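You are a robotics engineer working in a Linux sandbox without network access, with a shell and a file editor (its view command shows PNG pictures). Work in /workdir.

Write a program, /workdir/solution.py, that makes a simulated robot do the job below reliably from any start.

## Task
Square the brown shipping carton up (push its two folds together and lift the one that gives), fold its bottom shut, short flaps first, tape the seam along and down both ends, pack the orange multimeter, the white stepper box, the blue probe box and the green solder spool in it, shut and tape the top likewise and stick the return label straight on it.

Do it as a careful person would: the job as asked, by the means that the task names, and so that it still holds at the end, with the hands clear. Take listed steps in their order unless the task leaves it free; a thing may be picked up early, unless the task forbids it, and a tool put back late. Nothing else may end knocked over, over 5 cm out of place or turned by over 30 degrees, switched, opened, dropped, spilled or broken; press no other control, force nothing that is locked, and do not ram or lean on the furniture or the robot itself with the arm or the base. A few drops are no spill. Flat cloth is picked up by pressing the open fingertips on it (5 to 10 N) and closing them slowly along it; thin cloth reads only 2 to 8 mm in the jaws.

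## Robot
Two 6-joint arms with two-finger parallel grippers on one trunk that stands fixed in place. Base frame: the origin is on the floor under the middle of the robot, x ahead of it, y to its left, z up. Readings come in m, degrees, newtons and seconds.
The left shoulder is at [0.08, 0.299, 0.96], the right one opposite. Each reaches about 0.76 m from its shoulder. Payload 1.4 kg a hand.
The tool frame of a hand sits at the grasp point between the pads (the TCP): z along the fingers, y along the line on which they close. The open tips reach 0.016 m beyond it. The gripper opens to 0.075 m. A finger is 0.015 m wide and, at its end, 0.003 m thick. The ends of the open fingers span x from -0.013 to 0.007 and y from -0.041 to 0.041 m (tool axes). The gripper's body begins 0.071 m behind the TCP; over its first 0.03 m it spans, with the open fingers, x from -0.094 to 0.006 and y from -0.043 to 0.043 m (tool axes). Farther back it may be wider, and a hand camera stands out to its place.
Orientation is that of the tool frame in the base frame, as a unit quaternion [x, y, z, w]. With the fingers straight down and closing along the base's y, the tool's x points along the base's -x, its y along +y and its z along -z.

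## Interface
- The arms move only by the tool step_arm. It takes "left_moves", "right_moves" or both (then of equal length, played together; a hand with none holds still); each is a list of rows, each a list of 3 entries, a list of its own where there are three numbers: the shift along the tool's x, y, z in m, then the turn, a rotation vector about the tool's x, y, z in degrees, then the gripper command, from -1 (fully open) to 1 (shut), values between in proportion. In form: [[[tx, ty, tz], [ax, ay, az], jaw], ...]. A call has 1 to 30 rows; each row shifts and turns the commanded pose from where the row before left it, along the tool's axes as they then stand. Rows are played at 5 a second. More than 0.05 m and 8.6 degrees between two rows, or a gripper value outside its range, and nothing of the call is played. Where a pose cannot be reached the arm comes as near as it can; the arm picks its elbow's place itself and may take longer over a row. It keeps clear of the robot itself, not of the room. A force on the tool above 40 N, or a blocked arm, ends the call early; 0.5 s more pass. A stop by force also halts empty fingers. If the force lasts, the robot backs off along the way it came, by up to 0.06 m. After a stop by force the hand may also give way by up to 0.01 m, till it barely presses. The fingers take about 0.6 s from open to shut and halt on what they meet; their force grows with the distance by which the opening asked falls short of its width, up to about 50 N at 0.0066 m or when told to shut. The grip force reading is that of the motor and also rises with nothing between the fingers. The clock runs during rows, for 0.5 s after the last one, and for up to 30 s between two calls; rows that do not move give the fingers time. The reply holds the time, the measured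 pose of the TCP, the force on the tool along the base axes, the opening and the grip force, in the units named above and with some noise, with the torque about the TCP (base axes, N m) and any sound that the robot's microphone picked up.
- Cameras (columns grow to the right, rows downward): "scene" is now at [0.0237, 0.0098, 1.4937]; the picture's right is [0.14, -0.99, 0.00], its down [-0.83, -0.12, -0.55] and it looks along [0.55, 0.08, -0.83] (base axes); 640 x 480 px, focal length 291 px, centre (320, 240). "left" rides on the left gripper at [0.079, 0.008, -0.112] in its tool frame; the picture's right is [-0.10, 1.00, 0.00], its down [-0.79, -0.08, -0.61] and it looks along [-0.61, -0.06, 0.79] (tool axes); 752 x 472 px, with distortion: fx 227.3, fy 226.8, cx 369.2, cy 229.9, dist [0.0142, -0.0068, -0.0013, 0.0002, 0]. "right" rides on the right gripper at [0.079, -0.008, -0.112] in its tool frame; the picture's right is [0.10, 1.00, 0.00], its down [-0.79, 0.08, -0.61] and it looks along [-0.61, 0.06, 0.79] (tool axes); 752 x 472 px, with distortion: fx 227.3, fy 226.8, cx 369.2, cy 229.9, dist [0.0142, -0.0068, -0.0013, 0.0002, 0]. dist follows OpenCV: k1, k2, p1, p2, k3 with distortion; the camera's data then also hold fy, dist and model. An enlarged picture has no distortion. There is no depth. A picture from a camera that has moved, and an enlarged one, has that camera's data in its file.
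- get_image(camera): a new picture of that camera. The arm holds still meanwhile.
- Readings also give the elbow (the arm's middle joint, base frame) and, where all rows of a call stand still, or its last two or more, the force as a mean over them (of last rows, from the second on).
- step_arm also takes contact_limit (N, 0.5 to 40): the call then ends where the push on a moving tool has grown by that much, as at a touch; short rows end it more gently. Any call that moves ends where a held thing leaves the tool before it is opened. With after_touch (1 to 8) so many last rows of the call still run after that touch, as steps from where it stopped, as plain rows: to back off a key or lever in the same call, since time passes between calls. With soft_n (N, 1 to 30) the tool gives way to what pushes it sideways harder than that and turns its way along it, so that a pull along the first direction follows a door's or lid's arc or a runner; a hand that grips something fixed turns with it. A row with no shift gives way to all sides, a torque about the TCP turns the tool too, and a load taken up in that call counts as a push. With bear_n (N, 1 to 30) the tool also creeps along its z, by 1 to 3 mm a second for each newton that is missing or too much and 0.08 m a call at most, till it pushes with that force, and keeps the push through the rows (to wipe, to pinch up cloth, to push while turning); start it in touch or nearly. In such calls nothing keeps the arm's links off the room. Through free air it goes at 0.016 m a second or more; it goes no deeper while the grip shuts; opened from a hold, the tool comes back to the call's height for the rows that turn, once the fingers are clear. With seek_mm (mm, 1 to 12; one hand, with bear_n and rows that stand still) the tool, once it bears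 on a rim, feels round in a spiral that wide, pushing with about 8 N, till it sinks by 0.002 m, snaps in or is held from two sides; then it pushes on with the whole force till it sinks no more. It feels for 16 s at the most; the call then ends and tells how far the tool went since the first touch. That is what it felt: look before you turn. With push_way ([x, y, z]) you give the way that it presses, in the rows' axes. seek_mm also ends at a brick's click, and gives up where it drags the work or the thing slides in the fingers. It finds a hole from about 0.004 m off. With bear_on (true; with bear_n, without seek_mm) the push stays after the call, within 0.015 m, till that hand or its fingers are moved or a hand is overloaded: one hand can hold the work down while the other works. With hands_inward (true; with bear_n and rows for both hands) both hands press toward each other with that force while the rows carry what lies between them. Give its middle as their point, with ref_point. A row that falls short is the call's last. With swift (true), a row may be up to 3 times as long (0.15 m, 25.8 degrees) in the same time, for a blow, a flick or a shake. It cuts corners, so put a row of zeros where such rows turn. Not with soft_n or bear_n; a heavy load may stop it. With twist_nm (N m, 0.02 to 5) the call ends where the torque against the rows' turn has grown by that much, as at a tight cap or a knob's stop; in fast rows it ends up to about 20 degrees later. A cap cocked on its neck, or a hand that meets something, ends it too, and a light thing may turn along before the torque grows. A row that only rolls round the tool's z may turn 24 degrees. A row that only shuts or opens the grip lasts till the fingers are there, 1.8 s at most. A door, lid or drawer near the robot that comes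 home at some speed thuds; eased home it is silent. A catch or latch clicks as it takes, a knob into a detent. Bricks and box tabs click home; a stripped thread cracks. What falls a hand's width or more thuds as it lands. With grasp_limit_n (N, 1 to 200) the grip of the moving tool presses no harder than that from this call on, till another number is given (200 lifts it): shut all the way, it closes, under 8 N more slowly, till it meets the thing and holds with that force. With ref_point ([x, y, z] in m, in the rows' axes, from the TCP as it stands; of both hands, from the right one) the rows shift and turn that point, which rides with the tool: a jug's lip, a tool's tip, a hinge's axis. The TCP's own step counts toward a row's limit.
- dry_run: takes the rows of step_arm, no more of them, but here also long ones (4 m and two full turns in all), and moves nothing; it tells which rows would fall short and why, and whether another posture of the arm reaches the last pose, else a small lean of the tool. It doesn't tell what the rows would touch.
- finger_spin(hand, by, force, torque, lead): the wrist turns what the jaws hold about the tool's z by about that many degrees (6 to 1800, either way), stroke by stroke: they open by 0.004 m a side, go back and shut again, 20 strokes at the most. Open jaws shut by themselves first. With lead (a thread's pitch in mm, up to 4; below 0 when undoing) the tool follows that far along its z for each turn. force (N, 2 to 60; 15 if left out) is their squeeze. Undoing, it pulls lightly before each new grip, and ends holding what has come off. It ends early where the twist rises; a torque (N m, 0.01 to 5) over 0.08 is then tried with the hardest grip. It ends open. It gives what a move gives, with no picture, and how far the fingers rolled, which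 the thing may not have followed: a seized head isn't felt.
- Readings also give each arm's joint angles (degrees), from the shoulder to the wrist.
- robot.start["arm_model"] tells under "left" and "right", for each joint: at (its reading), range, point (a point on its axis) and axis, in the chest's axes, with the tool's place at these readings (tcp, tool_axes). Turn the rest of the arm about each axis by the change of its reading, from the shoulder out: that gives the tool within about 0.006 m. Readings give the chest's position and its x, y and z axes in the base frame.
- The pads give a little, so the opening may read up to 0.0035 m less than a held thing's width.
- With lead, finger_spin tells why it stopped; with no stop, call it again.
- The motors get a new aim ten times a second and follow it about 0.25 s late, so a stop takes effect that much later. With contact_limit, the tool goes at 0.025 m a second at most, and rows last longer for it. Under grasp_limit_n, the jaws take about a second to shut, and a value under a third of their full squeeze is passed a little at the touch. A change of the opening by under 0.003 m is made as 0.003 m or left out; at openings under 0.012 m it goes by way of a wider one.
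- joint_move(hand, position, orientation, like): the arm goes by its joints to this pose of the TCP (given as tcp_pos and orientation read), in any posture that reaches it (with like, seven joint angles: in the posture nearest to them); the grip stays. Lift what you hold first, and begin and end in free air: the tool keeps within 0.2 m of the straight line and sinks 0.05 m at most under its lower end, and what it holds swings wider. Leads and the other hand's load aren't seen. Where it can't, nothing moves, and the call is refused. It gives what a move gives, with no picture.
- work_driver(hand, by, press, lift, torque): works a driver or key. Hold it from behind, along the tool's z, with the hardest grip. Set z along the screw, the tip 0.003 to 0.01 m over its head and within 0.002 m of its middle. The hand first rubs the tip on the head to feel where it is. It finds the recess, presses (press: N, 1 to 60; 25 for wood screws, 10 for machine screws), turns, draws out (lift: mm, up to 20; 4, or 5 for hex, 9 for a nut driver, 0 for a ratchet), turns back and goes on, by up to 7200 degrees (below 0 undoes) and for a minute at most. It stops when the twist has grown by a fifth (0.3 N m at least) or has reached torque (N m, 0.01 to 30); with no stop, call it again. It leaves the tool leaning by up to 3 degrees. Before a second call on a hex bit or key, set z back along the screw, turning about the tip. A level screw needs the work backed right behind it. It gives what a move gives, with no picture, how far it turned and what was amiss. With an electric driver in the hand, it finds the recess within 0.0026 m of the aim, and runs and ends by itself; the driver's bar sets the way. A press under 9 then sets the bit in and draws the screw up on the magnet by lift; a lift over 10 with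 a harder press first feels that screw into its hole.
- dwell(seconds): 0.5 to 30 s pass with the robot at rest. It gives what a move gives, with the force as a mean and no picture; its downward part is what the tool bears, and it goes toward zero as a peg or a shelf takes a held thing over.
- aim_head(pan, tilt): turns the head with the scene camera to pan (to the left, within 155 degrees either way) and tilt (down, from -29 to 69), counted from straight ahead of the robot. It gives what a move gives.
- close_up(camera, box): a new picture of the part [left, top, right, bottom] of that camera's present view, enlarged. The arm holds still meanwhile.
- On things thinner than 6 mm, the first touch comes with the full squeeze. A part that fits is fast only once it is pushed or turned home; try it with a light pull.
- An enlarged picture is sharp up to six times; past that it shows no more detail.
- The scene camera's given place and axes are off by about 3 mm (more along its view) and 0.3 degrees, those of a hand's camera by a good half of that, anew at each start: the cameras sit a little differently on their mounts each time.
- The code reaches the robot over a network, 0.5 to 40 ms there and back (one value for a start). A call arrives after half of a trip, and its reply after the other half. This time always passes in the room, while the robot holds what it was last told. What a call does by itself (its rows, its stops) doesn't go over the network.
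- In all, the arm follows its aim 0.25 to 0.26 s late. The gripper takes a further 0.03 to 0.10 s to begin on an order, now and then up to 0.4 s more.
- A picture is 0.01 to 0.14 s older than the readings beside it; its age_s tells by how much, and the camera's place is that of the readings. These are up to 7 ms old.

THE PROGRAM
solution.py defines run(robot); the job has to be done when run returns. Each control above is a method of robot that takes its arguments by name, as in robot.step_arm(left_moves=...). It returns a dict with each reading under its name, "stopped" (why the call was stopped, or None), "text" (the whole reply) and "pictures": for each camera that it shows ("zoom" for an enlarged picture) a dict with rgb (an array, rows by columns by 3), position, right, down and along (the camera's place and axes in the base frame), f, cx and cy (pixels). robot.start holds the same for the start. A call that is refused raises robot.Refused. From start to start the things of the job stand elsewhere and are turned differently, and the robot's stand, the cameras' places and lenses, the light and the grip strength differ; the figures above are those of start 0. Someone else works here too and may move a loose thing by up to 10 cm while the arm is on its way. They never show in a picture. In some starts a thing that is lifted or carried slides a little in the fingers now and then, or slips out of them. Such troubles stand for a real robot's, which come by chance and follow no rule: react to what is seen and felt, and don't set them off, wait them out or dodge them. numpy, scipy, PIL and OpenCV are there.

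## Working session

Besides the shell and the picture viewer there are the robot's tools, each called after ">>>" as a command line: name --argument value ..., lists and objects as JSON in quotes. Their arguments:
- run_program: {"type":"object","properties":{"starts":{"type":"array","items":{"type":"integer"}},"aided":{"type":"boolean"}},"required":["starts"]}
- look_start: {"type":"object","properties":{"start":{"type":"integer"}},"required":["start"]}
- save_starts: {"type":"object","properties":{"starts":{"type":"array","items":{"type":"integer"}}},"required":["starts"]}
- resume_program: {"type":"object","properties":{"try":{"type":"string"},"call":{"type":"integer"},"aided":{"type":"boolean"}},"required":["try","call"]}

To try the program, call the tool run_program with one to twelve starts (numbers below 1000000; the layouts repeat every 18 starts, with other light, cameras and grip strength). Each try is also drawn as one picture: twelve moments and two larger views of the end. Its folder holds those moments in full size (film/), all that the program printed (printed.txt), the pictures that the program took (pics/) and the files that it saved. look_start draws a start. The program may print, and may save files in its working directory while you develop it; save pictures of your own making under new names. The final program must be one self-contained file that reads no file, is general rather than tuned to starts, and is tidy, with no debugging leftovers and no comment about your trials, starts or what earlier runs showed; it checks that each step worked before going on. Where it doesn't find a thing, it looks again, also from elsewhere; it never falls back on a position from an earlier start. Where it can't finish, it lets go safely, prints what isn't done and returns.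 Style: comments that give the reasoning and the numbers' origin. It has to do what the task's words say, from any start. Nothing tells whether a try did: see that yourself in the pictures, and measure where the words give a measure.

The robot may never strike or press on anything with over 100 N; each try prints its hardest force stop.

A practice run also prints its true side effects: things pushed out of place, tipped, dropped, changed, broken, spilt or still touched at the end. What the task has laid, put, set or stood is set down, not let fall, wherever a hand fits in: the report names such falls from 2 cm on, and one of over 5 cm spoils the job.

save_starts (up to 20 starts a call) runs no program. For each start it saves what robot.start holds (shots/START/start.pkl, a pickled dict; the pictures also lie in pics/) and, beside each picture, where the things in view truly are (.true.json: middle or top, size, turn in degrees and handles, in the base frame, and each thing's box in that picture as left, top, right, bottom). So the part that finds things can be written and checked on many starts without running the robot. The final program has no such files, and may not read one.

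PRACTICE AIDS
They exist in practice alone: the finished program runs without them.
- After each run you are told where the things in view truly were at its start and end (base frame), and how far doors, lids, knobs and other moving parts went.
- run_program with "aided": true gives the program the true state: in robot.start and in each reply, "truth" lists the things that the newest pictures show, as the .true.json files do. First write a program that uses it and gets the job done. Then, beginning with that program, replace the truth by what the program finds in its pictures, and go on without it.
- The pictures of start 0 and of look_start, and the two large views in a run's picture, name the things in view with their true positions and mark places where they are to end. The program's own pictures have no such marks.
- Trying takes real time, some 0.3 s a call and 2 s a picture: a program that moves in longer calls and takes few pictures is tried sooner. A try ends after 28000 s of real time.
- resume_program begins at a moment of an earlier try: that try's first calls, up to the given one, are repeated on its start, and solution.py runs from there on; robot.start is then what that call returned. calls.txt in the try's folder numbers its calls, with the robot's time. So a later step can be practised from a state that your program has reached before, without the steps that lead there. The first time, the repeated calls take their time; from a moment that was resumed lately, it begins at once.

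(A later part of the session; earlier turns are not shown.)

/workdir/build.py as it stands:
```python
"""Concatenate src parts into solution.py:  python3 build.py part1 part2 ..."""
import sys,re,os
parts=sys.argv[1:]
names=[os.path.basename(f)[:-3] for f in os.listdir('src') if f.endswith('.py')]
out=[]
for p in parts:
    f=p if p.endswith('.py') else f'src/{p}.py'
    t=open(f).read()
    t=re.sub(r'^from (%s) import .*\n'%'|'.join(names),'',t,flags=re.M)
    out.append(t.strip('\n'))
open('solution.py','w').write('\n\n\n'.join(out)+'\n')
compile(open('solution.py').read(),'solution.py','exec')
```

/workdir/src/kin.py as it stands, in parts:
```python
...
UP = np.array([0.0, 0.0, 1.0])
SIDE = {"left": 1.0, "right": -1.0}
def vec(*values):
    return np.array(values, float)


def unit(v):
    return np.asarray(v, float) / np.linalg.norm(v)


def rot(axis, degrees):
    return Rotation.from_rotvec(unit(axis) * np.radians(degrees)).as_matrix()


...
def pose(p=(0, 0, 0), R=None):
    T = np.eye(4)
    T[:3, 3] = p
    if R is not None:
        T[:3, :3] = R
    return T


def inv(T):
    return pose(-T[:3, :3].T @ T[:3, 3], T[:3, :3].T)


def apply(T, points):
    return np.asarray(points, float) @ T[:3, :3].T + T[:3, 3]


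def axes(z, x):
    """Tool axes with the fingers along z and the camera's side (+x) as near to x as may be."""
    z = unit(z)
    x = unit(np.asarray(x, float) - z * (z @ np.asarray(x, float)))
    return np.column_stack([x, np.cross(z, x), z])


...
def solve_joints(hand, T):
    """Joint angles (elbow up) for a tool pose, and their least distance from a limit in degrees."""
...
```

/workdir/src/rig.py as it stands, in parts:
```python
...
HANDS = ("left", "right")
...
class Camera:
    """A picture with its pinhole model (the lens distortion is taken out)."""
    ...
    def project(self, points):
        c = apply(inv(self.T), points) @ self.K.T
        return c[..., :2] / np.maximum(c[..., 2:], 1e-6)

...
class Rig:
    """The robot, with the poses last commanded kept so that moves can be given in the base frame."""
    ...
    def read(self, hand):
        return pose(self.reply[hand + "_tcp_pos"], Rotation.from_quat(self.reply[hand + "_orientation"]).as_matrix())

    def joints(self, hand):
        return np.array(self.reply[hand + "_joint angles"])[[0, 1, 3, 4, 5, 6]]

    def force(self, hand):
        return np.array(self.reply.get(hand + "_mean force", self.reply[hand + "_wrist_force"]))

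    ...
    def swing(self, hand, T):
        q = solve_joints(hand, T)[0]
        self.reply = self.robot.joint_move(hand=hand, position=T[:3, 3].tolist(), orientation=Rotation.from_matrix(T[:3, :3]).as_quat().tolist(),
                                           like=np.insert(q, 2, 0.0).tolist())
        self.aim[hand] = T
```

View /workdir/pics/m.png

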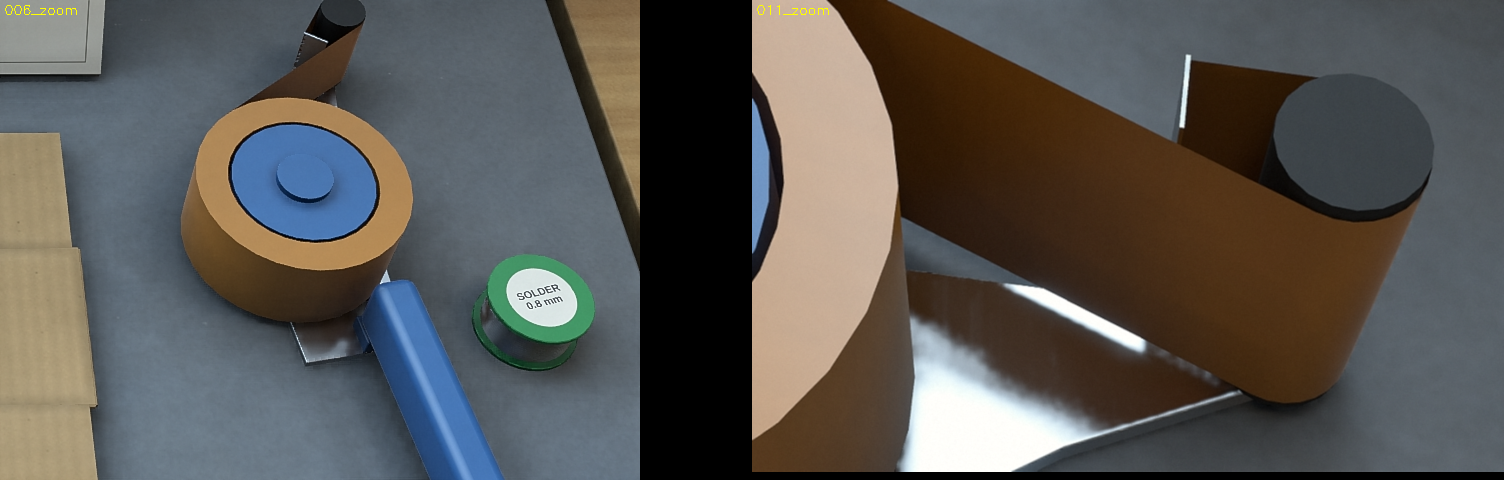

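```bash
cd /workdir; cat > dev.py <<'E'
import sys,json,pickle,glob,os
sys.path.insert(0,'/workdir/src')
from kin import *
from rig import *
np.set_printoptions(precision=4,suppress=True,linewidth=170)
def load(f):
    f=f[:-4] if f.endswith('.png') else f
    d=json.load(open(f+'.json'));d['rgb']=cv2.imread(f+'.png')[...,::-1]
    return Camera(d)
def ortho(c,x0,x1,y0,y1,z,res):
    xs=np.arange(x1,x0,-res);ys=np.arange(y1,y0,-res)
    P=np.stack([*np.meshgrid(xs,ys,indexing='ij'),np.full((len(xs),len(ys)),z)],-1)
    uv=c.project(P).astype(np.float32)
    return cv2.remap(c.rgb,uv[...,0],uv[...,1],cv2.INTER_CUBIC)
def save(f,rgb): cv2.imwrite(f,np.ascontiguousarray(rgb[...,::-1]))
def grid(im,x1,y1,res,step=0.02):
    im=im.copy()
    for x in np.arange(np.floor(x1/step)*step,x1-im.shape[0]*res,-step):
        r=int(round((x1-x)/res));cv2.line(im,(0,r),(im.shape[1],r),(255,255,0),1);cv2.putText(im,f'{x:.2f}',(0,r-2),0,0.35,(255,255,255),1)
    for y in np.arange(np.floor(y1/step)*step,y1-im.shape[1]*res,-step):
        r=int(round((y1-y)/res));cv2.line(im,(r,0),(r,im.shape[0]),(255,255,0),1);cv2.putText(im,f'{y:.2f}',(r+1,10),0,0.35,(255,255,255),1)
    return im
E
cat runs/005_start0/pics/006_zoom.json; python3 -c "
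from dev import *
a=load('runs/005_start0/pics/005_zoom');b=load('runs/005_start0/pics/007_zoom')
res=0.0003
i1=grid(ortho(a,0.46,0.68,-0.33,-0.17,0.795,res),0.68,-0.17,res)
i2=grid(ortho(b,0.32,0.54,-0.33,-0.17,0.783,res),0.54,-0.17,res)
save('pics/m.png',np.hstack([i1[:730],i2[:730]]))
"
```

```text
{"position": [0.0292, -0.0, 1.4996], "right": [-0.0001, -1.0, 0.0], "down": [-0.7871, 0.0001, -0.6169], "along": [0.6169, -0.0001, -0.7871], "f": 1743.4, "cx": -172.0, "cy": 132.0, "age_s": 0.093}
```

View /workdir/pics/m.png

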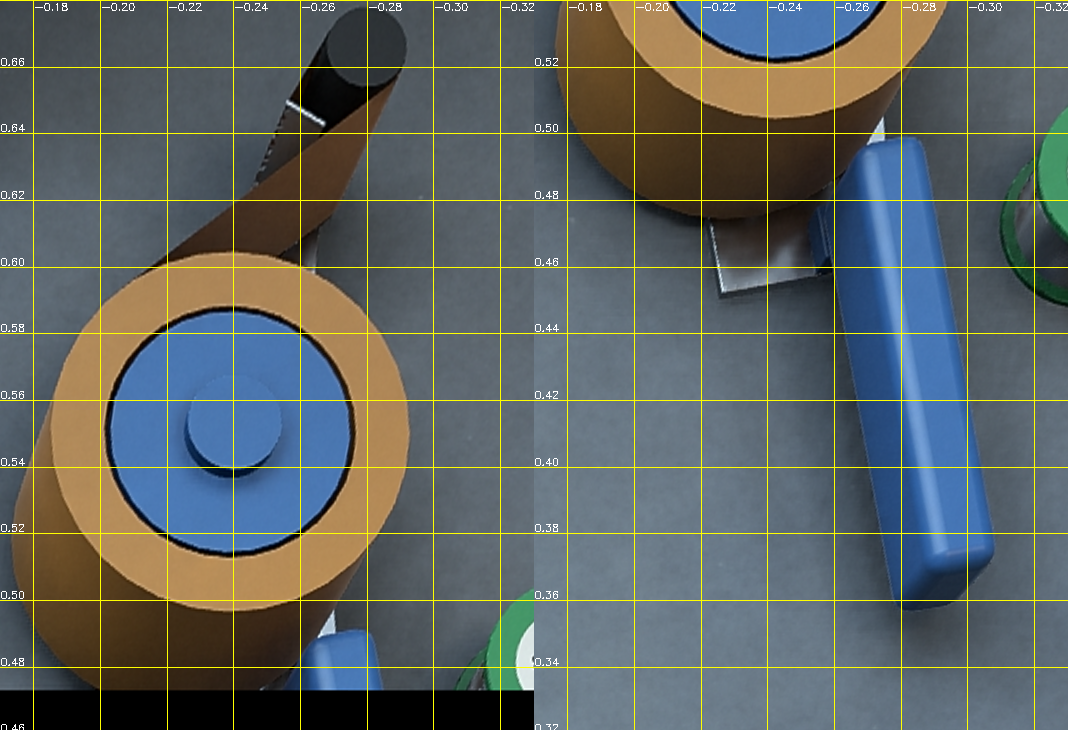

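```bash
cd /workdir; cat > boxfit.py <<'E'
from dev import *
import itertools
def corners(t):
    if t['name'] in ('green solder spool','white sleeve','digit tube','ball castor'):
        a=np.linspace(0,2*np.pi,24,endpoint=False);r=t['size'][0]/2
        c=np.array([[r*np.cos(x),r*np.sin(x),z*t['size'][2]/2] for x in a for z in(-1,1)])
    else: c=np.array(list(itertools.product((-.5,.5),repeat=3)))*t['size']
    return c@rot(UP,t['yaw']).T+t['centre']
def projd(pic,T,P):
    K=np.array([[pic['f'],0,pic['cx']],[0,pic.get('fy',pic['f']),pic['cy']],[0,0,1.]])
    c=apply(inv(T),P)
    return cv2.projectPoints(c,np.zeros(3),np.zeros(3),K,np.array(pic.get('dist',[0]*5),float))[0][:,0]
def box(pic,T,t):
    uv=projd(pic,T,corners(t));return np.r_[uv.min(0),uv.max(0)]
if __name__=='__main__':
  for st in (0,11):
    for c in ('scene','left'):
        pic=json.load(open(f'shots/{st}/pics/000_{c}.json'));T=load(f'shots/{st}/pics/000_{c}').T
        for t in json.load(open(f'shots/{st}/pics/000_{c}.true.json'))['things']:
            if 'box' in t and 'size' in t: print(st,c,t['name'],t['box'],(box(pic,T,t)-t['box']).round(1))
E
python3 boxfit.py
```

```text
0 scene orange multimeter [202, 252, 246, 284] [-0.6 -0.8  1.9  2.1]
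0 scene white stepper box [169, 251, 199, 279] [1.3 0.5 1.8 1.5]
0 scene blue probe box [231, 225, 254, 242] [-0.7  1.2  1.6  0.9]
0 scene green solder spool [455, 259, 471, 270] [ 2.4 -7.4  9.   1.9]
0 scene return label [220, 180, 249, 201] [-3.4  0.5  2.1  9.2]
0 scene white sleeve [139, 244, 148, 252] [1.6 0.8 0.9 0.4]
0 scene label feeder [217, 174, 262, 216] [-4.7 -0.2  1.7  4. ]
0 left brown shipping carton [259, 222, 356, 263] [-40.8 -11.9  -4.8  -4.1]
0 left orange multimeter [364, 154, 447, 204] [ -3.8 -14.    0.6  -6.5]
0 left white stepper box [453, 135, 519, 194] [ -1.3 -11.1  -0.1  -8. ]
0 left blue probe box [374, 228, 419, 263] [ -3.8 -11.3  -4.1 -11.8]
0 left green solder spool [30, 271, 67, 294] [-10.  -22.8   1.8 -16.9]
0 left return label [405, 287, 442, 303] [ -4.8 -12.5   3.5  11.1]
0 left white sleeve [572, 171, 594, 185] [-2.4 -7.2 -2.4 -6.1]
0 left label feeder [390, 269, 440, 304] [ -4.8 -16.8  16.7  17.9]
11 scene orange multimeter [211, 240, 250, 263] [-2.7 -3.  -0.4 -1.1]
11 scene white stepper box [179, 266, 207, 294] [-1.7 -2.1 -1.1 -1.7]
11 scene blue probe box [194, 231, 207, 237] [-15.1 -12.5   0.8  -1.6]
11 scene green solder spool [437, 205, 457, 223] [-0.3 -1.8 -0.4 -1.7]
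11 scene return label [201, 182, 225, 193] [-9.7 -2.4 -1.6 15.9]
11 scene digit tube [504, 235, 521, 249] [-3.  -3.   0.5 -0.2]
11 scene digit tube [498, 220, 514, 234] [-2.6 -3.2  0.8 -0. ]
11 scene digit tube [519, 235, 537, 248] [-3.  -3.3  0.6  0.5]
11 scene digit tube [513, 220, 528, 233] [-3.1 -3.4  2.5  0.8]
11 scene tube rack [489, 225, 547, 254] [-0.3 -1.6 -0.  -1.3]
11 scene digit tube [534, 234, 549, 248] [-3.1 -2.5  4.8  0.3]
11 scene blue tape gun [392, 183, 440, 275] [-7.6 -2.9 15.2  2.5]
11 left brown shipping carton [185, 149, 310, 206] [-23.6   4.3   8.8  17.2]
11 left orange multimeter [343, 166, 418, 213] [ 5.5 -3.4  9.7  3.6]
11 left white stepper box [423, 89, 483, 156] [ 5.5 -5.6 10.  -1.6]
11 left blue probe box [445, 212, 480, 235] [-5.6 -0.3 11.1  4.1]
11 left green solder spool [15, 260, 50, 283] [29.2 -2.1 38.5  1.6]
11 left return label [404, 263, 438, 304] [10.6 -0.7 27.7  1.5]
11 left tube rack [-47, 239, -31, 256] [-41.2 -21.   32.4   6.6]
11 left blue tape gun [-46, 164, 128, 314] [-11.4  -2.2  52.5   0.9]
```

```bash
cd /workdir; cat > exp/e3.py <<'E'
import pickle
def run(robot):
    g=Rig(robot)
    park={h:pose((0.22,SIDE[h]*0.62,1.05),axes((0.3,SIDE[h]*0.5,-1),(-1,0,0))) for h in HANDS}
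    for h in HANDS: g.swing(h,park[h])
    robot.aim_head(pan=0,tilt=52)
    head=[robot.get_image(camera='scene')['pictures']['scene']]
    for box in ([40,150,260,315],[210,150,430,315],[380,150,600,315],[140,200,340,350],[300,200,500,350],[240,130,400,250]):
        head.append(robot.close_up(camera='scene',box=box)['pictures']['zoom'])
    rng=np.random.default_rng(1)
    data=[]
    for h in HANDS:
        n=0
        while n<24:
            p=vec(rng.uniform(0.25,0.55),SIDE[h]*rng.uniform(-0.1,0.4),rng.uniform(0.88,1.05))
            tgt=vec(rng.uniform(0.35,0.6),rng.uniform(-0.25,0.3),0.74)
            d=unit(tgt-p+vec(0,0,-0.05))
            a=rng.uniform(-90,90)
            R=axes(d,(-1,0,-1))@rot(UP,a)
            T=pose(p,R)
            if solve_joints(h,T)[1]<8: continue
            try: g.swing(h,T)
            except robot.Refused as e: print('refused',e); continue
            robot.dwell(seconds=0.5)
            r=robot.get_image(camera=h); g.reply=r
            data.append(dict(h=h,pic=r['pictures'][h],q=g.joints(h),aim=T,read=g.read(h),f=g.force(h),tq=r[h+'_ft_torque']))
            n+=1
        g.swing(h,park[h])
    pickle.dump(dict(head=head,data=data),open('calib.pkl','wb'))
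E
python3 build.py kin rig exp/e3.py
```

```text
(no output)
```

>>> run_program --starts '[0,11]'

```text
start 0: the program crashed; ended at 7 s after 13 calls; force stops 0; side effects: none; picture: runs/006_start0/film.png
truly, at the start (base frame, m): brown shipping carton middle [0.487, 0.125, 0.742], turned -90.0 degrees; orange multimeter middle [0.372, 0.333, 0.755], turned 164.0 degrees; brown shipping carton inside top [0.447, 0.125, 0.818], turned -90.0 degrees; white stepper box middle [0.362, 0.445, 0.759], turned -40.0 degrees; blue probe box middle [0.495, 0.316, 0.752], turned -167.0 degrees; green solder spool middle [0.492, -0.36, 0.754], turned -75.0 degrees; return label middle [0.597, 0.36, 0.815], turned -90.0 degrees; brown shipping carton back bottom flap middle [0.403, -0.025, 0.751], turned to 0.0 degrees (shut 90.0, open 0.0); brown shipping carton left bottom flap middle [0.407, 0.16, 0.748], turned to 0.0 degrees (shut 90.0, open 0.0); brown shipping carton front bottom flap middle [0.403, 0.125, 0.742], turned to 0.0 degrees (shut 90.0, open 0.0); brown shipping carton back wall middle [0.487, -0.025, 0.751], turned to 178.0 degrees (shut 90.0, open 0.0); brown shipping carton left wall middle [0.487, 0.16, 0.748], turned to 2.0 degrees (shut 90.0, open 0.0); brown shipping carton left top flap middle [0.567, 0.16, 0.748], turned to 0.0 degrees (shut 90.0, open 0.0); brown shipping carton back top flap middle [0.571, -0.025, 0.751], turned to 0.0 degrees (shut 90.0, open 0.0); white sleeve middle [0.399, 0.586, 0.762], turned 90.0 degrees; label feeder middle [0.623, 0.36, 0.777], turned -90.0 degrees
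truly, at the end (base frame, m): brown shipping carton middle [0.487, 0.125, 0.742], turned -90.0 degrees; orange multimeter middle [0.372, 0.333, 0.755], turned 164.0 degrees; brown shipping carton inside top [0.447, 0.125, 0.818], turned -90.0 degrees; white stepper box middle [0.362, 0.445, 0.759], turned -40.0 degrees; blue probe box middle [0.495, 0.316, 0.752], turned -167.0 degrees; green solder spool middle [0.492, -0.36, 0.754], turned -75.0 degrees; return label middle [0.597, 0.36, 0.815], turned -90.0 degrees; label feeder middle [0.623, 0.36, 0.777], turned -90.0 degrees; brown shipping carton left bottom flap middle [0.407, 0.16, 0.748], turned to 0.0 degrees (shut 90.0, open 0.0); brown shipping carton left wall middle [0.487, 0.16, 0.748], turned to 2.0 degrees (shut 90.0, open 0.0); white sleeve middle [0.399, 0.612, 0.762], turned 90.0 degrees; brown shipping carton front bottom flap middle [0.403, 0.125, 0.742], turned to 0.0 degrees (shut 90.0, open 0.0); ball castor middle [0.444, 0.625, 0.765], turned -90.0 degrees; brown shipping carton left top flap middle [0.567, 0.16, 0.748], turned to 0.0 degrees (shut 90.0, open 0.0); lithium cell middle [0.488, 0.625, 0.759], turned -90.0 degrees; white sleeve middle [0.399, 0.638, 0.762], turned 90.0 degrees
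truly, parts that move: brown shipping carton back bottom flap turns from 90 (shut) to 0 (open) degrees: 0 at the start, 0 to 0 on the way, 0 at the end; brown shipping carton left bottom flap turns from 90 (shut) to 0 (open) degrees: 0 at the start, 0 to 0 on the way, 0 at the end; brown shipping carton front bottom flap turns from 90 (shut) to 0 (open) degrees: 0 at the start, 0 to 0 on the way, 0 at the end; brown shipping carton back wall turns from 90 (shut) to 0 (open) degrees: 178 at the start, 178 to 178 on the way, 178 at the end; brown shipping carton left wall turns from 90 (shut) to 0 (open) degrees: 2 at the start, 2 to 2 on the way, 2 at the end; brown shipping carton left top flap turns from 90 (shut) to 0 (open) degrees: 0 at the start, 0 to 0 on the way, 0 at the end; brown shipping carton back top flap turns from 90 (shut) to 0 (open) degrees: 0 at the start, 0 to 0 on the way, 0 at the end
Traceback (most recent call last):
  File "solution.py", line 227, in run
    data.append(dict(h=h,pic=r['pictures'][h],q=g.joints(h),aim=T,read=g.read(h),f=g.force(h),tq=r[h+'_ft_torque']))
                                                ~~~~~~~~^^^
  File "solution.py", line 160, in joints
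    return np.array(self.reply[hand + "_joint angles"])[[0, 1, 3, 4, 5, 6]]
                    ~~~~~~~~~~^^^^^^^^^^^^^^^^^^^^^^^^
KeyError: 'left_joint angles'

start 11: the program crashed; ended at 6 s after 13 calls; force stops 0; side effects: none; picture: runs/006_start11/film.png
truly, at the start (base frame, m): brown shipping carton middle [0.391, 0.03, 0.742], turned -87.0 degrees; orange multimeter middle [0.405, 0.261, 0.755], turned 5.0 degrees; brown shipping carton inside top [0.351, 0.027, 0.818], turned -87.0 degrees; white stepper box middle [0.314, 0.353, 0.759], turned 26.0 degrees; blue probe box middle [0.488, 0.386, 0.752], turned -7.0 degrees; green solder spool middle [0.528, -0.418, 0.754], turned -54.0 degrees; return label middle [0.568, 0.334, 0.815], turned -91.0 degrees; digit tube middle [0.407, -0.569, 0.778], turned -82.0 degrees; digit tube middle [0.459, -0.569, 0.778], turned -95.0 degrees; digit tube middle [0.407, -0.615, 0.778], turned -104.0 degrees; digit tube middle [0.459, -0.615, 0.778], turned -78.0 degrees; tube rack middle [0.433, -0.615, 0.748], turned -90.0 degrees; digit tube middle [0.407, -0.661, 0.778], turned -65.0 degrees; blue tape gun middle [0.469, -0.303, 0.769], turned 3.0 degrees; brown shipping carton left bottom flap middle [0.309, 0.06, 0.748], turned to 0.0 degrees (shut 90.0, open 0.0); brown shipping carton left wall middle [0.389, 0.065, 0.748], turned to 2.0 degrees (shut 90.0, open 0.0)
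truly, at the end (base frame, m): brown shipping carton middle [0.391, 0.03, 0.742], turned -87.0 degrees; orange multimeter middle [0.405, 0.261, 0.755], turned 5.0 degrees; brown shipping carton inside top [0.351, 0.027, 0.818], turned -87.0 degrees; white stepper box middle [0.314, 0.353, 0.759], turned 26.0 degrees; blue probe box middle [0.488, 0.386, 0.752], turned -7.0 degrees; green solder spool middle [0.528, -0.418, 0.754], turned -54.0 degrees; return label middle [0.568, 0.334, 0.815], turned -91.0 degrees; white sleeve middle [0.349, 0.536, 0.762], turned 90.0 degrees; label feeder middle [0.594, 0.333, 0.777], turned -91.0 degrees; ball castor middle [0.394, 0.575, 0.765], turned -90.0 degrees; lithium cell middle [0.438, 0.575, 0.759], turned -90.0 degrees; drive wheel middle [0.54, 0.547, 0.779], turned -180.0 degrees; lithium cell middle [0.48, 0.575, 0.759], turned -90.0 degrees; parts rack middle [0.452, 0.575, 0.754], turned -90.0 degrees; white sleeve middle [0.349, 0.614, 0.762], turned 90.0 degrees; digit tube middle [0.407, -0.615, 0.778], turned -104.0 degrees
truly, parts that move: brown shipping carton left bottom flap turns from 90 (shut) to 0 (open) degrees: 0 at the start, 0 to 0 on the way, 0 at the end; brown shipping carton left wall turns from 90 (shut) to 0 (open) degrees: 2 at the start, 2 to 2 on the way, 2 at the end
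Traceback (most recent call last):
  File "solution.py", line 227, in run
    data.append(dict(h=h,pic=r['pictures'][h],q=g.joints(h),aim=T,read=g.read(h),f=g.force(h),tq=r[h+'_ft_torque']))
                                                ~~~~~~~~^^^
  File "solution.py", line 160, in joints
    return np.array(self.reply[hand + "_joint angles"])[[0, 1, 3, 4, 5, 6]]
                    ~~~~~~~~~~^^^^^^^^^^^^^^^^^^^^^^^^
KeyError: 'left_joint angles'
```

```bash
cd /workdir; ls runs runs/006*
```

```text
runs:
002_start0
003_start0
004_start0
005_start0
006_start0
006_start11

runs/006_start0:
calls.txt
film
film.png
pics
printed.txt
solution.py

runs/006_start11:
calls.txt
film
film.png
pics
printed.txt
solution.py
```

```bash
cd /workdir; sed -i "s/robot.dwell(seconds=0.5)/g.reply=robot.dwell(seconds=0.5)/; s/r=robot.get_image(camera=h); g.reply=r/r=robot.get_image(camera=h)/; s/tq=r\[h/tq=g.reply[h/" exp/e3.py; python3 build.py kin rig exp/e3.py
```

```text
(no output)
```

>>> run_program --starts '[0,11]'

```text
start 0: the program ran to its end; ended at 125 s after 156 calls; force stops 0; side effects: none; picture: runs/007_start0/film.png
truly, at the start (base frame, m): brown shipping carton middle [0.487, 0.125, 0.742], turned -90.0 degrees; orange multimeter middle [0.372, 0.333, 0.755], turned 164.0 degrees; brown shipping carton inside top [0.447, 0.125, 0.818], turned -90.0 degrees; white stepper box middle [0.362, 0.445, 0.759], turned -40.0 degrees; blue probe box middle [0.495, 0.316, 0.752], turned -167.0 degrees; green solder spool middle [0.492, -0.36, 0.754], turned -75.0 degrees; return label middle [0.597, 0.36, 0.815], turned -90.0 degrees; brown shipping carton back bottom flap middle [0.403, -0.025, 0.751], turned to 0.0 degrees (shut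 90.0, open 0.0); brown shipping carton left bottom flap middle [0.407, 0.16, 0.748], turned to 0.0 degrees (shut 90.0, open 0.0); brown shipping carton front bottom flap middle [0.403, 0.125, 0.742], turned to 0.0 degrees (shut 90.0, open 0.0); brown shipping carton back wall middle [0.487, -0.025, 0.751], turned to 178.0 degrees (shut 90.0, open 0.0); brown shipping carton left wall middle [0.487, 0.16, 0.748], turned to 2.0 degrees (shut 90.0, open 0.0); brown shipping carton left top flap middle [0.567, 0.16, 0.748], turned to 0.0 degrees (shut 90.0, open 0.0); brown shipping carton back top flap middle [0.571, -0.025, 0.751], turned to 0.0 degrees (shut 90.0, open 0.0); white sleeve middle [0.399, 0.586, 0.762], turned 90.0 degrees; label feeder middle [0.623, 0.36, 0.777], turned -90.0 degrees
truly, at the end (base frame, m): orange multimeter middle [0.372, 0.333, 0.755], turned 164.0 degrees; brown shipping carton inside top [0.447, 0.125, 0.818], turned -90.0 degrees; white stepper box middle [0.362, 0.445, 0.759], turned -40.0 degrees; blue probe box middle [0.495, 0.316, 0.752], turned -167.0 degrees; green solder spool middle [0.492, -0.36, 0.754], turned -75.0 degrees; return label middle [0.597, 0.36, 0.815], turned -90.0 degrees; white sleeve middle [0.399, 0.612, 0.762], turned 90.0 degrees; white sleeve middle [0.399, 0.586, 0.762], turned 90.0 degrees; white sleeve middle [0.399, 0.638, 0.762], turned 90.0 degrees; white sleeve middle [0.399, 0.664, 0.762], turned 90.0 degrees; red thumb nut middle [0.358, 0.734, 0.746], turned -90.0 degrees; ball castor middle [0.444, 0.625, 0.765], turned -90.0 degrees; digit tube middle [0.457, -0.611, 0.778], turned -65.0 degrees; digit tube middle [0.457, -0.565, 0.778], turned -104.0 degrees; red thumb nut middle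 [0.409, 0.734, 0.746], turned -90.0 degrees; digit tube middle [0.457, -0.519, 0.778], turned -82.0 degrees
truly, parts that move: brown shipping carton back bottom flap turns from 90 (shut) to 0 (open) degrees: 0 at the start, 0 to 0 on the way, 0 at the end; brown shipping carton left bottom flap turns from 90 (shut) to 0 (open) degrees: 0 at the start, 0 to 0 on the way, 0 at the end; brown shipping carton front bottom flap turns from 90 (shut) to 0 (open) degrees: 0 at the start, 0 to 0 on the way, 0 at the end; brown shipping carton back wall turns from 90 (shut) to 0 (open) degrees: 178 at the start, 178 to 178 on the way, 178 at the end; brown shipping carton left wall turns from 90 (shut) to 0 (open) degrees: 2 at the start, 2 to 2 on the way, 2 at the end; brown shipping carton left top flap turns from 90 (shut) to 0 (open) degrees: 0 at the start, 0 to 0 on the way, 0 at the end; brown shipping carton back top flap turns from 90 (shut) to 0 (open) degrees: 0 at the start, 0 to 0 on the way, 0 at the end; brown shipping carton front top flap turns from 90 (shut) to 0 (open) degrees: 0 at the start, 0 to 0 on the way, 0 at the end

start 11: the program ran to its end; ended at 123 s after 156 calls; force stops 0; side effects: none; picture: runs/007_start11/film.png
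truly, at the start (base frame, m): brown shipping carton middle [0.391, 0.03, 0.742], turned -87.0 degrees; orange multimeter middle [0.405, 0.261, 0.755], turned 5.0 degrees; brown shipping carton inside top [0.351, 0.027, 0.818], turned -87.0 degrees; white stepper box middle [0.314, 0.353, 0.759], turned 26.0 degrees; blue probe box middle [0.488, 0.386, 0.752], turned -7.0 degrees; green solder spool middle [0.528, -0.418, 0.754], turned -54.0 degrees; return label middle [0.568, 0.334, 0.815], turned -91.0 degrees; digit tube middle [0.407, -0.569, 0.778], turned -82.0 degrees; digit tube middle [0.459, -0.569, 0.778], turned -95.0 degrees; digit tube middle [0.407, -0.615, 0.778], turned -104.0 degrees; digit tube middle [0.459, -0.615, 0.778], turned -78.0 degrees; tube rack middle [0.433, -0.615, 0.748], turned -90.0 degrees; digit tube middle [0.407, -0.661, 0.778], turned -65.0 degrees; blue tape gun middle [0.469, -0.303, 0.769], turned 3.0 degrees; brown shipping carton left bottom flap middle [0.309, 0.06, 0.748], turned to 0.0 degrees (shut 90.0, open 0.0); brown shipping carton left wall middle [0.389, 0.065, 0.748], turned to 2.0 degrees (shut 90.0, open 0.0)
truly, at the end (base frame, m): orange multimeter middle [0.405, 0.261, 0.755], turned 5.0 degrees; brown shipping carton inside top [0.351, 0.027, 0.818], turned -87.0 degrees; white stepper box middle [0.314, 0.353, 0.759], turned 26.0 degrees; blue probe box middle [0.488, 0.386, 0.752], turned -7.0 degrees; green solder spool middle [0.528, -0.418, 0.754], turned -54.0 degrees; return label middle [0.568, 0.334, 0.815], turned -91.0 degrees; white sleeve middle [0.349, 0.614, 0.762], turned 90.0 degrees; white sleeve middle [0.349, 0.588, 0.762], turned 90.0 degrees; white sleeve middle [0.349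, 0.562, 0.762], turned 90.0 degrees; red thumb nut middle [0.308, 0.684, 0.746], turned -90.0 degrees; white sleeve middle [0.349, 0.536, 0.762], turned 90.0 degrees; digit tube middle [0.407, -0.615, 0.778], turned -104.0 degrees; digit tube middle [0.407, -0.569, 0.778], turned -82.0 degrees; digit tube middle [0.407, -0.661, 0.778], turned -65.0 degrees; ball castor middle [0.394, 0.575, 0.765], turned -90.0 degrees; red thumb nut middle [0.308, 0.74, 0.746], turned -90.0 degrees
truly, parts that move: brown shipping carton left bottom flap turns from 90 (shut) to 0 (open) degrees: 0 at the start, 0 to 0 on the way, 0 at the end; brown shipping carton left wall turns from 90 (shut) to 0 (open) degrees: 2 at the start, 2 to 2 on the way, 2 at the end; brown shipping carton left top flap turns from 90 (shut) to 0 (open) degrees: 0 at the start, 0 to 0 on the way, 0 at the end; brown shipping carton front bottom flap turns from 90 (shut) to 0 (open) degrees: 0 at the start, 0 to 0 on the way, 0 at the end; brown shipping carton back bottom flap turns from 90 (shut) to 0 (open) degrees: 0 at the start, 0 to 0 on the way, 0 at the end; brown shipping carton back wall turns from 90 (shut) to 0 (open) degrees: 178 at the start, 178 to 178 on the way, 178 at the end; brown shipping carton front top flap turns from 90 (shut) to 0 (open) degrees: 0 at the start, 0 to 0 on the way, 0 at the end; brown shipping carton right bottom flap turns from 90 (shut) to 0 (open) degrees: -0 at the start, -0 to -0 on the way, -0 at the end
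```

```bash
cd /workdir; ls runs/007*/*.pkl; python3 -c "
from dev import *
D=pickle.load(open('runs/007_start0/calib.pkl','rb'))
cs=[Camera(D['head'][2])]+[Camera(D['data'][i]['pic']) for i in (0,5,30)]
ims=[ortho(c,0.25,0.8,-0.45,0.5,0.74,0.0014) for c in cs]
save('pics/m.png',np.vstack([np.hstack(ims[:2]),np.hstack(ims[2:])]))
"
```

```text
runs/007_start0/calib.pkl
runs/007_start11/calib.pkl
```

View /workdir/pics/m.png

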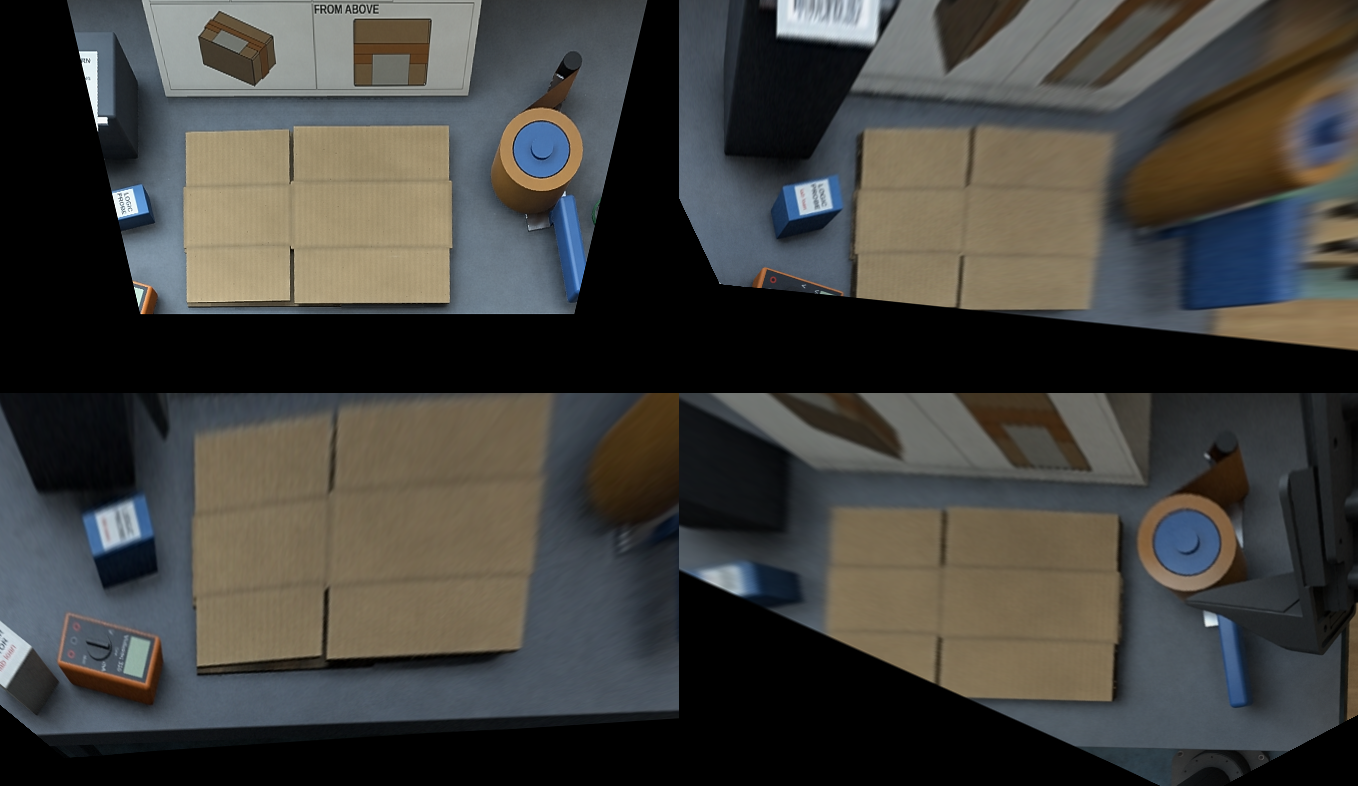

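```bash
cd /workdir; cat > sfm.py <<'E'
from dev import *
from scipy.sparse import lil_matrix
run=sys.argv[1]
D=pickle.load(open(f'runs/{run}/calib.pkl','rb'))
cams=[Camera(p) for p in D['head'][1:]]+[Camera(d['pic']) for d in D['data']]
nh=len(D['head'])-1
# gripper mask: pixels that stay dark/constant
masks={}
for h in HANDS:
    st=np.stack([c.rgb.mean(2) for c,d in zip(cams[nh:],D['data']) if d['h']==h])
    m=np.zeros((472,752),np.uint8)
    cv2.fillPoly(m,[np.array([[150,472],[160,300],[285,180],[325,180],[325,300],[415,300],[415,190],[450,190],[580,290],[590,472]])],1)
    masks[h]=1-m
sift=cv2.SIFT_create(contrastThreshold=0.015)
F=[]
for i,c in enumerate(cams):
    g=cv2.cvtColor(c.rgb,cv2.COLOR_RGB2GRAY)
    if i<nh: g=cv2.GaussianBlur(g,(0,0),0.8)
    k,d=sift.detectAndCompute(g,None if i<nh else masks[D['data'][i-nh]['h']])
    d=np.sqrt(d/d.sum(1,keepdims=True))
    F.append((np.array([x.pt for x in k])-0.25,d.astype(np.float32)))
bf=cv2.BFMatcher()
pairs=[]
for i in range(len(cams)):
    for j in range(max(i+1,nh),len(cams)):
        m=[a for a,b in bf.knnMatch(F[i][1],F[j][1],k=2) if a.distance<0.78*b.distance]
        if len(m)<12: continue
        ii=np.array([a.queryIdx for a in m]);jj=np.array([a.trainIdx for a in m])
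        a=(np.c_[F[i][0][ii],np.ones(len(ii))]@np.linalg.inv(cams[i].K).T)[:,:2];b=(np.c_[F[j][0][jj],np.ones(len(ii))]@np.linalg.inv(cams[j].K).T)[:,:2]
        E,inl=cv2.findEssentialMat(a,b,np.eye(3),cv2.RANSAC,0.999,1.0/227)
        if E is None: continue
        inl=inl[:,0]>0
        if inl.sum()>=12: pairs.append((i,j,ii[inl],jj[inl]))
print(len(pairs),sum(len(p[2]) for p in pairs), sum(len(p[2]) for p in pairs if p[0]<nh))
I=np.concatenate([np.full(len(p[2]),p[0]) for p in pairs]);J=np.concatenate([np.full(len(p[2]),p[1]) for p in pairs])
def ray(i,idx): 
    r=np.c_[F[i][0][idx],np.ones(len(idx))]@np.linalg.inv(cams[i].K).T;return r/np.linalg.norm(r,axis=1)[:,None]
A=np.concatenate([ray(p[0],p[2]) for p in pairs]);B=np.concatenate([ray(p[1],p[3]) for p in pairs])
T0=np.array([c.T for c in cams]);n=len(cams)
def poses(x):
    x=np.r_[np.zeros(6*nh),x].reshape(n,6)
    return Rotation.from_rotvec(x[:,3:]).as_matrix()@T0[:,:3,:3],T0[:,:3,3]+x[:,:3]
def res(x,s):
    R,t=poses(x)
    a=np.einsum('nij,nj->ni',R[I],A);b=np.einsum('nij,nj->ni',R[J],B);d=t[J]-t[I]
    na=np.cross(d,a);nb=np.cross(d,b)
    e=(na*b).sum(1)/np.sqrt((na**2).sum(1)+(nb**2).sum(1))*227
    e=e/np.sqrt(1+(e/s)**2)**0.9
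    xx=x.reshape(-1,6)
    return np.r_[e/0.3,(xx[:,:3]/0.01).ravel(),(xx[:,3:]/0.06).ravel()]
S=lil_matrix((len(I)+6*(n-nh),6*(n-nh)),dtype=int)
for k in range(6):
    m=I>=nh;S[np.where(m)[0],(I[m]-nh)*6+k]=1;S[np.arange(len(I)),(J-nh)*6+k]=1
for c in range(n-nh):
    for k in range(3): S[len(I)+c*3+k,c*6+k]=1;S[len(I)+3*(n-nh)+c*3+k,c*6+3+k]=1
S=S.tocsr()
from scipy.optimize._numdiff import approx_derivative,group_columns
grp=group_columns(S)
x=np.zeros(6*(n-nh))
for s in (20,10,5,2,1,1,0.7,0.7):
  for it in range(5):
    r=res(x,s);Jm=approx_derivative(res,x,args=(s,),sparsity=(S,grp),abs_step=1e-6,method='2-point')
    H=(Jm.T@Jm).toarray();x=x-np.linalg.solve(H+1e-4*np.diag(np.diag(H)),Jm.T@r)
  print(s,np.median(abs(res(x,s)[:len(I)]*0.3)))
R,t=poses(x);C=np.linalg.inv(H)
out=[]
for k,d in enumerate(D['data']):
    Tc=pose(t[nh+k],R[nh+k]);Tt=Tc@inv(cams[nh+k].T)@d['read']
    cnt=((I==nh+k)|(J==nh+k)).sum()
    out.append(dict(h=d['h'],q=d['q'],read=d['read'],true=Tt,aim=d['aim'],cnt=cnt,f=d['f'],tq=d['tq']))
    if len(sys.argv)>2: print(d['h'][0],cnt,d['q'].round(0),'dp',((Tt[:3,3]-d['read'][:3,3])*1000).round(1),'dq',(solve_joints(d['h'],Tt)[0]-solve_joints(d['h'],d['read'])[0]).round(1))
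pickle.dump(out,open(f'runs/{run}/sfm.pkl','wb'))
E
time python3 sfm.py 007_start0 v
```

```text
1204 43627 7770
20 0.4981117426208057
10 0.3735052870756626
5 0.27860153295115303
2 0.20244295061441875
1 0.1708381621716241
1 0.16771573390304725
0.7 0.1624075114490838
0.7 0.16210857450577545
l 1194 [-34.  40.  87.  77.  28. -63.] dp [  8.9 -11.7  13.8] dq [ 2.2  1.3 -4.3  4.1 -0.9  2.8]
l 1419 [-25.  24. 105.  74.  28. -54.] dp [ 7.9 -9.1 14.1] dq [ 2.1  1.5 -4.4  4.  -0.8  2.7]
l 1300 [ 57.  18.  82.  71. 104. -33.] dp [ 8.  18.3  2.9] dq [-2.5  2.1 -3.3  5.7 -0.3 -4. ]
l 1957 [ 43. -20. 127.  50.  96. -31.] dp [ 5.8 14.3 -1. ] dq [-3.6  3.2 -2.8  4.1 -1.2 -5. ]
l 2010 [ -8. -22. 127.  44.  44. -10.] dp [ 3.2 -3.7 -1.7] dq [ 1.4  3.9 -3.3  3.   0.9  0.6]
l 1645 [ 10. -42. 149.  28.  80.  19.] dp [ 3.6  2.2 -7.3] dq [-0.7  6.  -2.9  1.8 -0.3 -1.5]
l 943 [ 57.   3. 118.  27. 105.  30.] dp [ 3.2 17.7 18.8] dq [-3.1  1.4 -8.2 12.9 -3.2 -3.6]
l 651 [ 0. 41. 89. 45. 37. 31.] dp [5.6 0.9 7.7] dq [-0.   3.1 -7.2  8.4  0.4 -0.8]
l 2101 [-23.  19. 110.  44.  39.  23.] dp [ 5.9 -7.3  6.3] dq [ 1.6  2.4 -4.5  4.9  0.2  1.7]
l 1242 [ 12.  45.  58.  57.  42. -56.] dp [-2.9  5.4  2.2] dq [ -0.5   5.9 -12.1  12.3  -0.   -2.2]
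l 1678 [ 56. -15. 149.   0. 111. -48.] dp [12.1 14.7 -8.4] dq [-4.5  2.2 -1.9  3.5 -3.1 -4.8]
l 1053 [ 39.  16. 112.  51. 131.  94.] dp [ 5.6 10.7  7.6] dq [-2.1  2.5 -5.2  5.8  0.  -4.1]
l 1345 [  4.  30. 100.  21.  37.  26.] dp [4.6 2.8 2. ] dq [-0.3  2.9 -6.3  8.4  0.4 -1.1]
l 1192 [-21.  22. 117.  48.  31. -50.] dp [ 5.9 -8.  10.3] dq [ 1.8  1.4 -4.   4.1 -0.2  2.7]
l 1057 [ 71.  -2. 113.  34. 113. -30.] dp [ 14.6  20.7 -14.5] dq [-3.4  0.4  2.   0.8 -1.  -5.1]
l 1094 [  4. -20. 166. -14.  55.  69.] dp [ 8.6  1.9 -1.9] dq [-0.6  4.2 -5.9  7.8 -0.3 -1.9]
l 2137 [ 76.  24. 104.  41. 133. -10.] dp [17.3 19.8  0.7] dq [-3.  -0.2  1.1  0.9  0.1 -6. ]
l 1408 [ 34. -18. 161. -16.  85.  65.] dp [ 9.8 10.1 -8.7] dq [-3.7  3.7 -4.7  6.7 -2.7 -3.7]
l 1171 [-18.  35. 106.  59.  27.   9.] dp [11.  -4.2 12.9] dq [ 1.3  1.7 -5.2  5.3 -0.3  1.8]
l 2491 [ 25. -28. 152.   8.  82. 103.] dp [ 8.5  7.7 -9.7] dq [-3.   5.1 -4.4  5.1 -1.9 -3.2]
l 2337 [ 43. -30. 156.   7. 105. 104.] dp [ 10.8  11.4 -12.3] dq [-4.8  4.5 -3.1  3.1 -3.2 -4.6]
l 991 [ 21.   9. 123.  17.  95. -58.] dp [  4.    5.  -13.4] dq [-0.8  3.6 -2.   1.5 -0.  -2.3]
l 1621 [ 13. -14. 123.  37.  66. -12.] dp [ 1.9  3.3 -3.1] dq [-0.5  4.3 -4.5  5.3 -0.  -1.7]
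l 1796 [ 45.  42.  55.  70. 121.  33.] dp [ 3.6 15.3  4.2] dq [-1.5  4.3 -8.4  8.2 -0.1 -3.3]
r 644 [ 66.   6. 125.   1.  93. -47.] dp [3.9 2.9 6.8] dq [ 0.5  0.8 -2.9  3.3  1.9 -2.1]
r 2393 [  8.  -6. 107.  63.  77.  56.] dp [5.7 2.8 7.2] dq [ 1.3  2.9 -5.   3.4  1.6 -1.2]
r 2343 [ 52.   4. 106.  45. 109.  52.] dp [4.9 1.8 7.1] dq [ 0.4  1.9 -3.8  2.9  1.7 -1.9]
r 1449 [-25. -19. 144.  34.  33. -65.] dp [ 3.3 11.   9.6] dq [ 4.2 -2.2 -1.3 -0.3  2.8  4.5]
r 2524 [ 40. -30. 147.  18.  90. -56.] dp [4.6 5.7 9.2] dq [ 1.7  2.3 -3.5  2.4  2.3 -0.9]
r 1810 [ 36. -24. 139.  25.  98.  56.] dp [5.  2.8 7.4] dq [ 0.8  2.1 -3.6  2.5  1.4 -1.7]
r 1544 [-26.  48.  74.  78.  28.  17.] dp [ 3.6 11.8  1.9] dq [ 2.  -0.2 -1.1 -0.2  0.9  0.8]
r 1617 [ 50. -11. 130.  33. 114. -30.] dp [ 5.7  4.6 10. ] dq [ 0.7  1.9 -3.5  2.5  1.7 -1.6]
r 1546 [  4. -10. 130.  20.  63. -35.] dp [3.6 8.8 8.5] dq [ 2.7  0.9 -3.3  2.8  2.8  0.3]
r 1159 [ 34.  13.  75.  74.  71. -66.] dp [ 6.3  5.2 11.5] dq [ 0.9  4.4 -8.8  6.   1.5 -1.6]
r 1319 [ 64.  -7. 106.  41. 104. -37.] dp [3.7 3.3 5.3] dq [ 0.6  1.8 -2.7  1.8  1.6 -2.1]
r 1256 [21. 28. 76. 58. 89. 18.] dp [3.3 3.7 6.5] dq [ 1.2  2.2 -5.   3.7  2.  -0.9]
r 1497 [39. 15. 89. 65. 97. 23.] dp [4.5 5.2 7.1] dq [ 1.2  2.5 -4.8  3.2  1.8 -1.3]
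r 2478 [ 53. -21. 154.  -2. 101. -30.] dp [6.3 3.5 9.8] dq [ 0.5  1.3 -3.5  3.3  1.5 -1.8]
r 2269 [  1.  15. 105.  33.  37. -65.] dp [2.4 8.2 7.5] dq [ 1.8  0.1 -2.6  2.   2.2  0.5]
r 1100 [-43.  -1. 134.  50.  32. -86.] dp [ 4.1 12.4 10. ] dq [ 3.8 -3.2 -0.2 -0.5  1.3  4.2]
r 3059 [ 11. -35. 136.  33.  52. -59.] dp [4.1 6.6 6.2] dq [ 3.2  1.4 -2.3  0.4  3.5  0.8]
r 2462 [ 71.   5. 125.  30. 134. -13.] dp [ 7.3  4.  12.6] dq [-0.2  0.9 -2.9  2.1  1.5 -3. ]
r 1688 [27.  9. 95. 49. 68. 16.] dp [2.2 4.4 3.4] dq [ 1.5  1.3 -3.   2.1  2.5 -0.7]
r 1886 [ 29. -20. 131.  30.  76.  17.] dp [7.  3.4 5.4] dq [ 1.2  2.4 -3.6  2.1  2.1 -1.2]
r 2341 [ -12.   -1.  127.   43.   32. -101.] dp [ 1.7 11.4  8.8] dq [ 3.1 -1.4 -1.4  0.1  1.9  2.8]
r 2320 [-35.  -3. 104.  62.  54.  19.] dp [5.4 8.8 4.3] dq [ 2.9  1.  -2.6  1.6  1.8  0.6]
r 1436 [-29. -20. 140.  47.  38. -89.] dp [ 2.5 10.5  8.7] dq [ 4.1 -2.2 -1.  -0.3  2.2  4.4]
r 1511 [ 50.  -3. 102.  73. 118.   2.] dp [ 6.5  4.3 10.8] dq [ 0.7  2.4 -4.1  2.5  1.6 -1.5]
real	2m15.152s
user	2m21.404s
sys	0m0.932s
```

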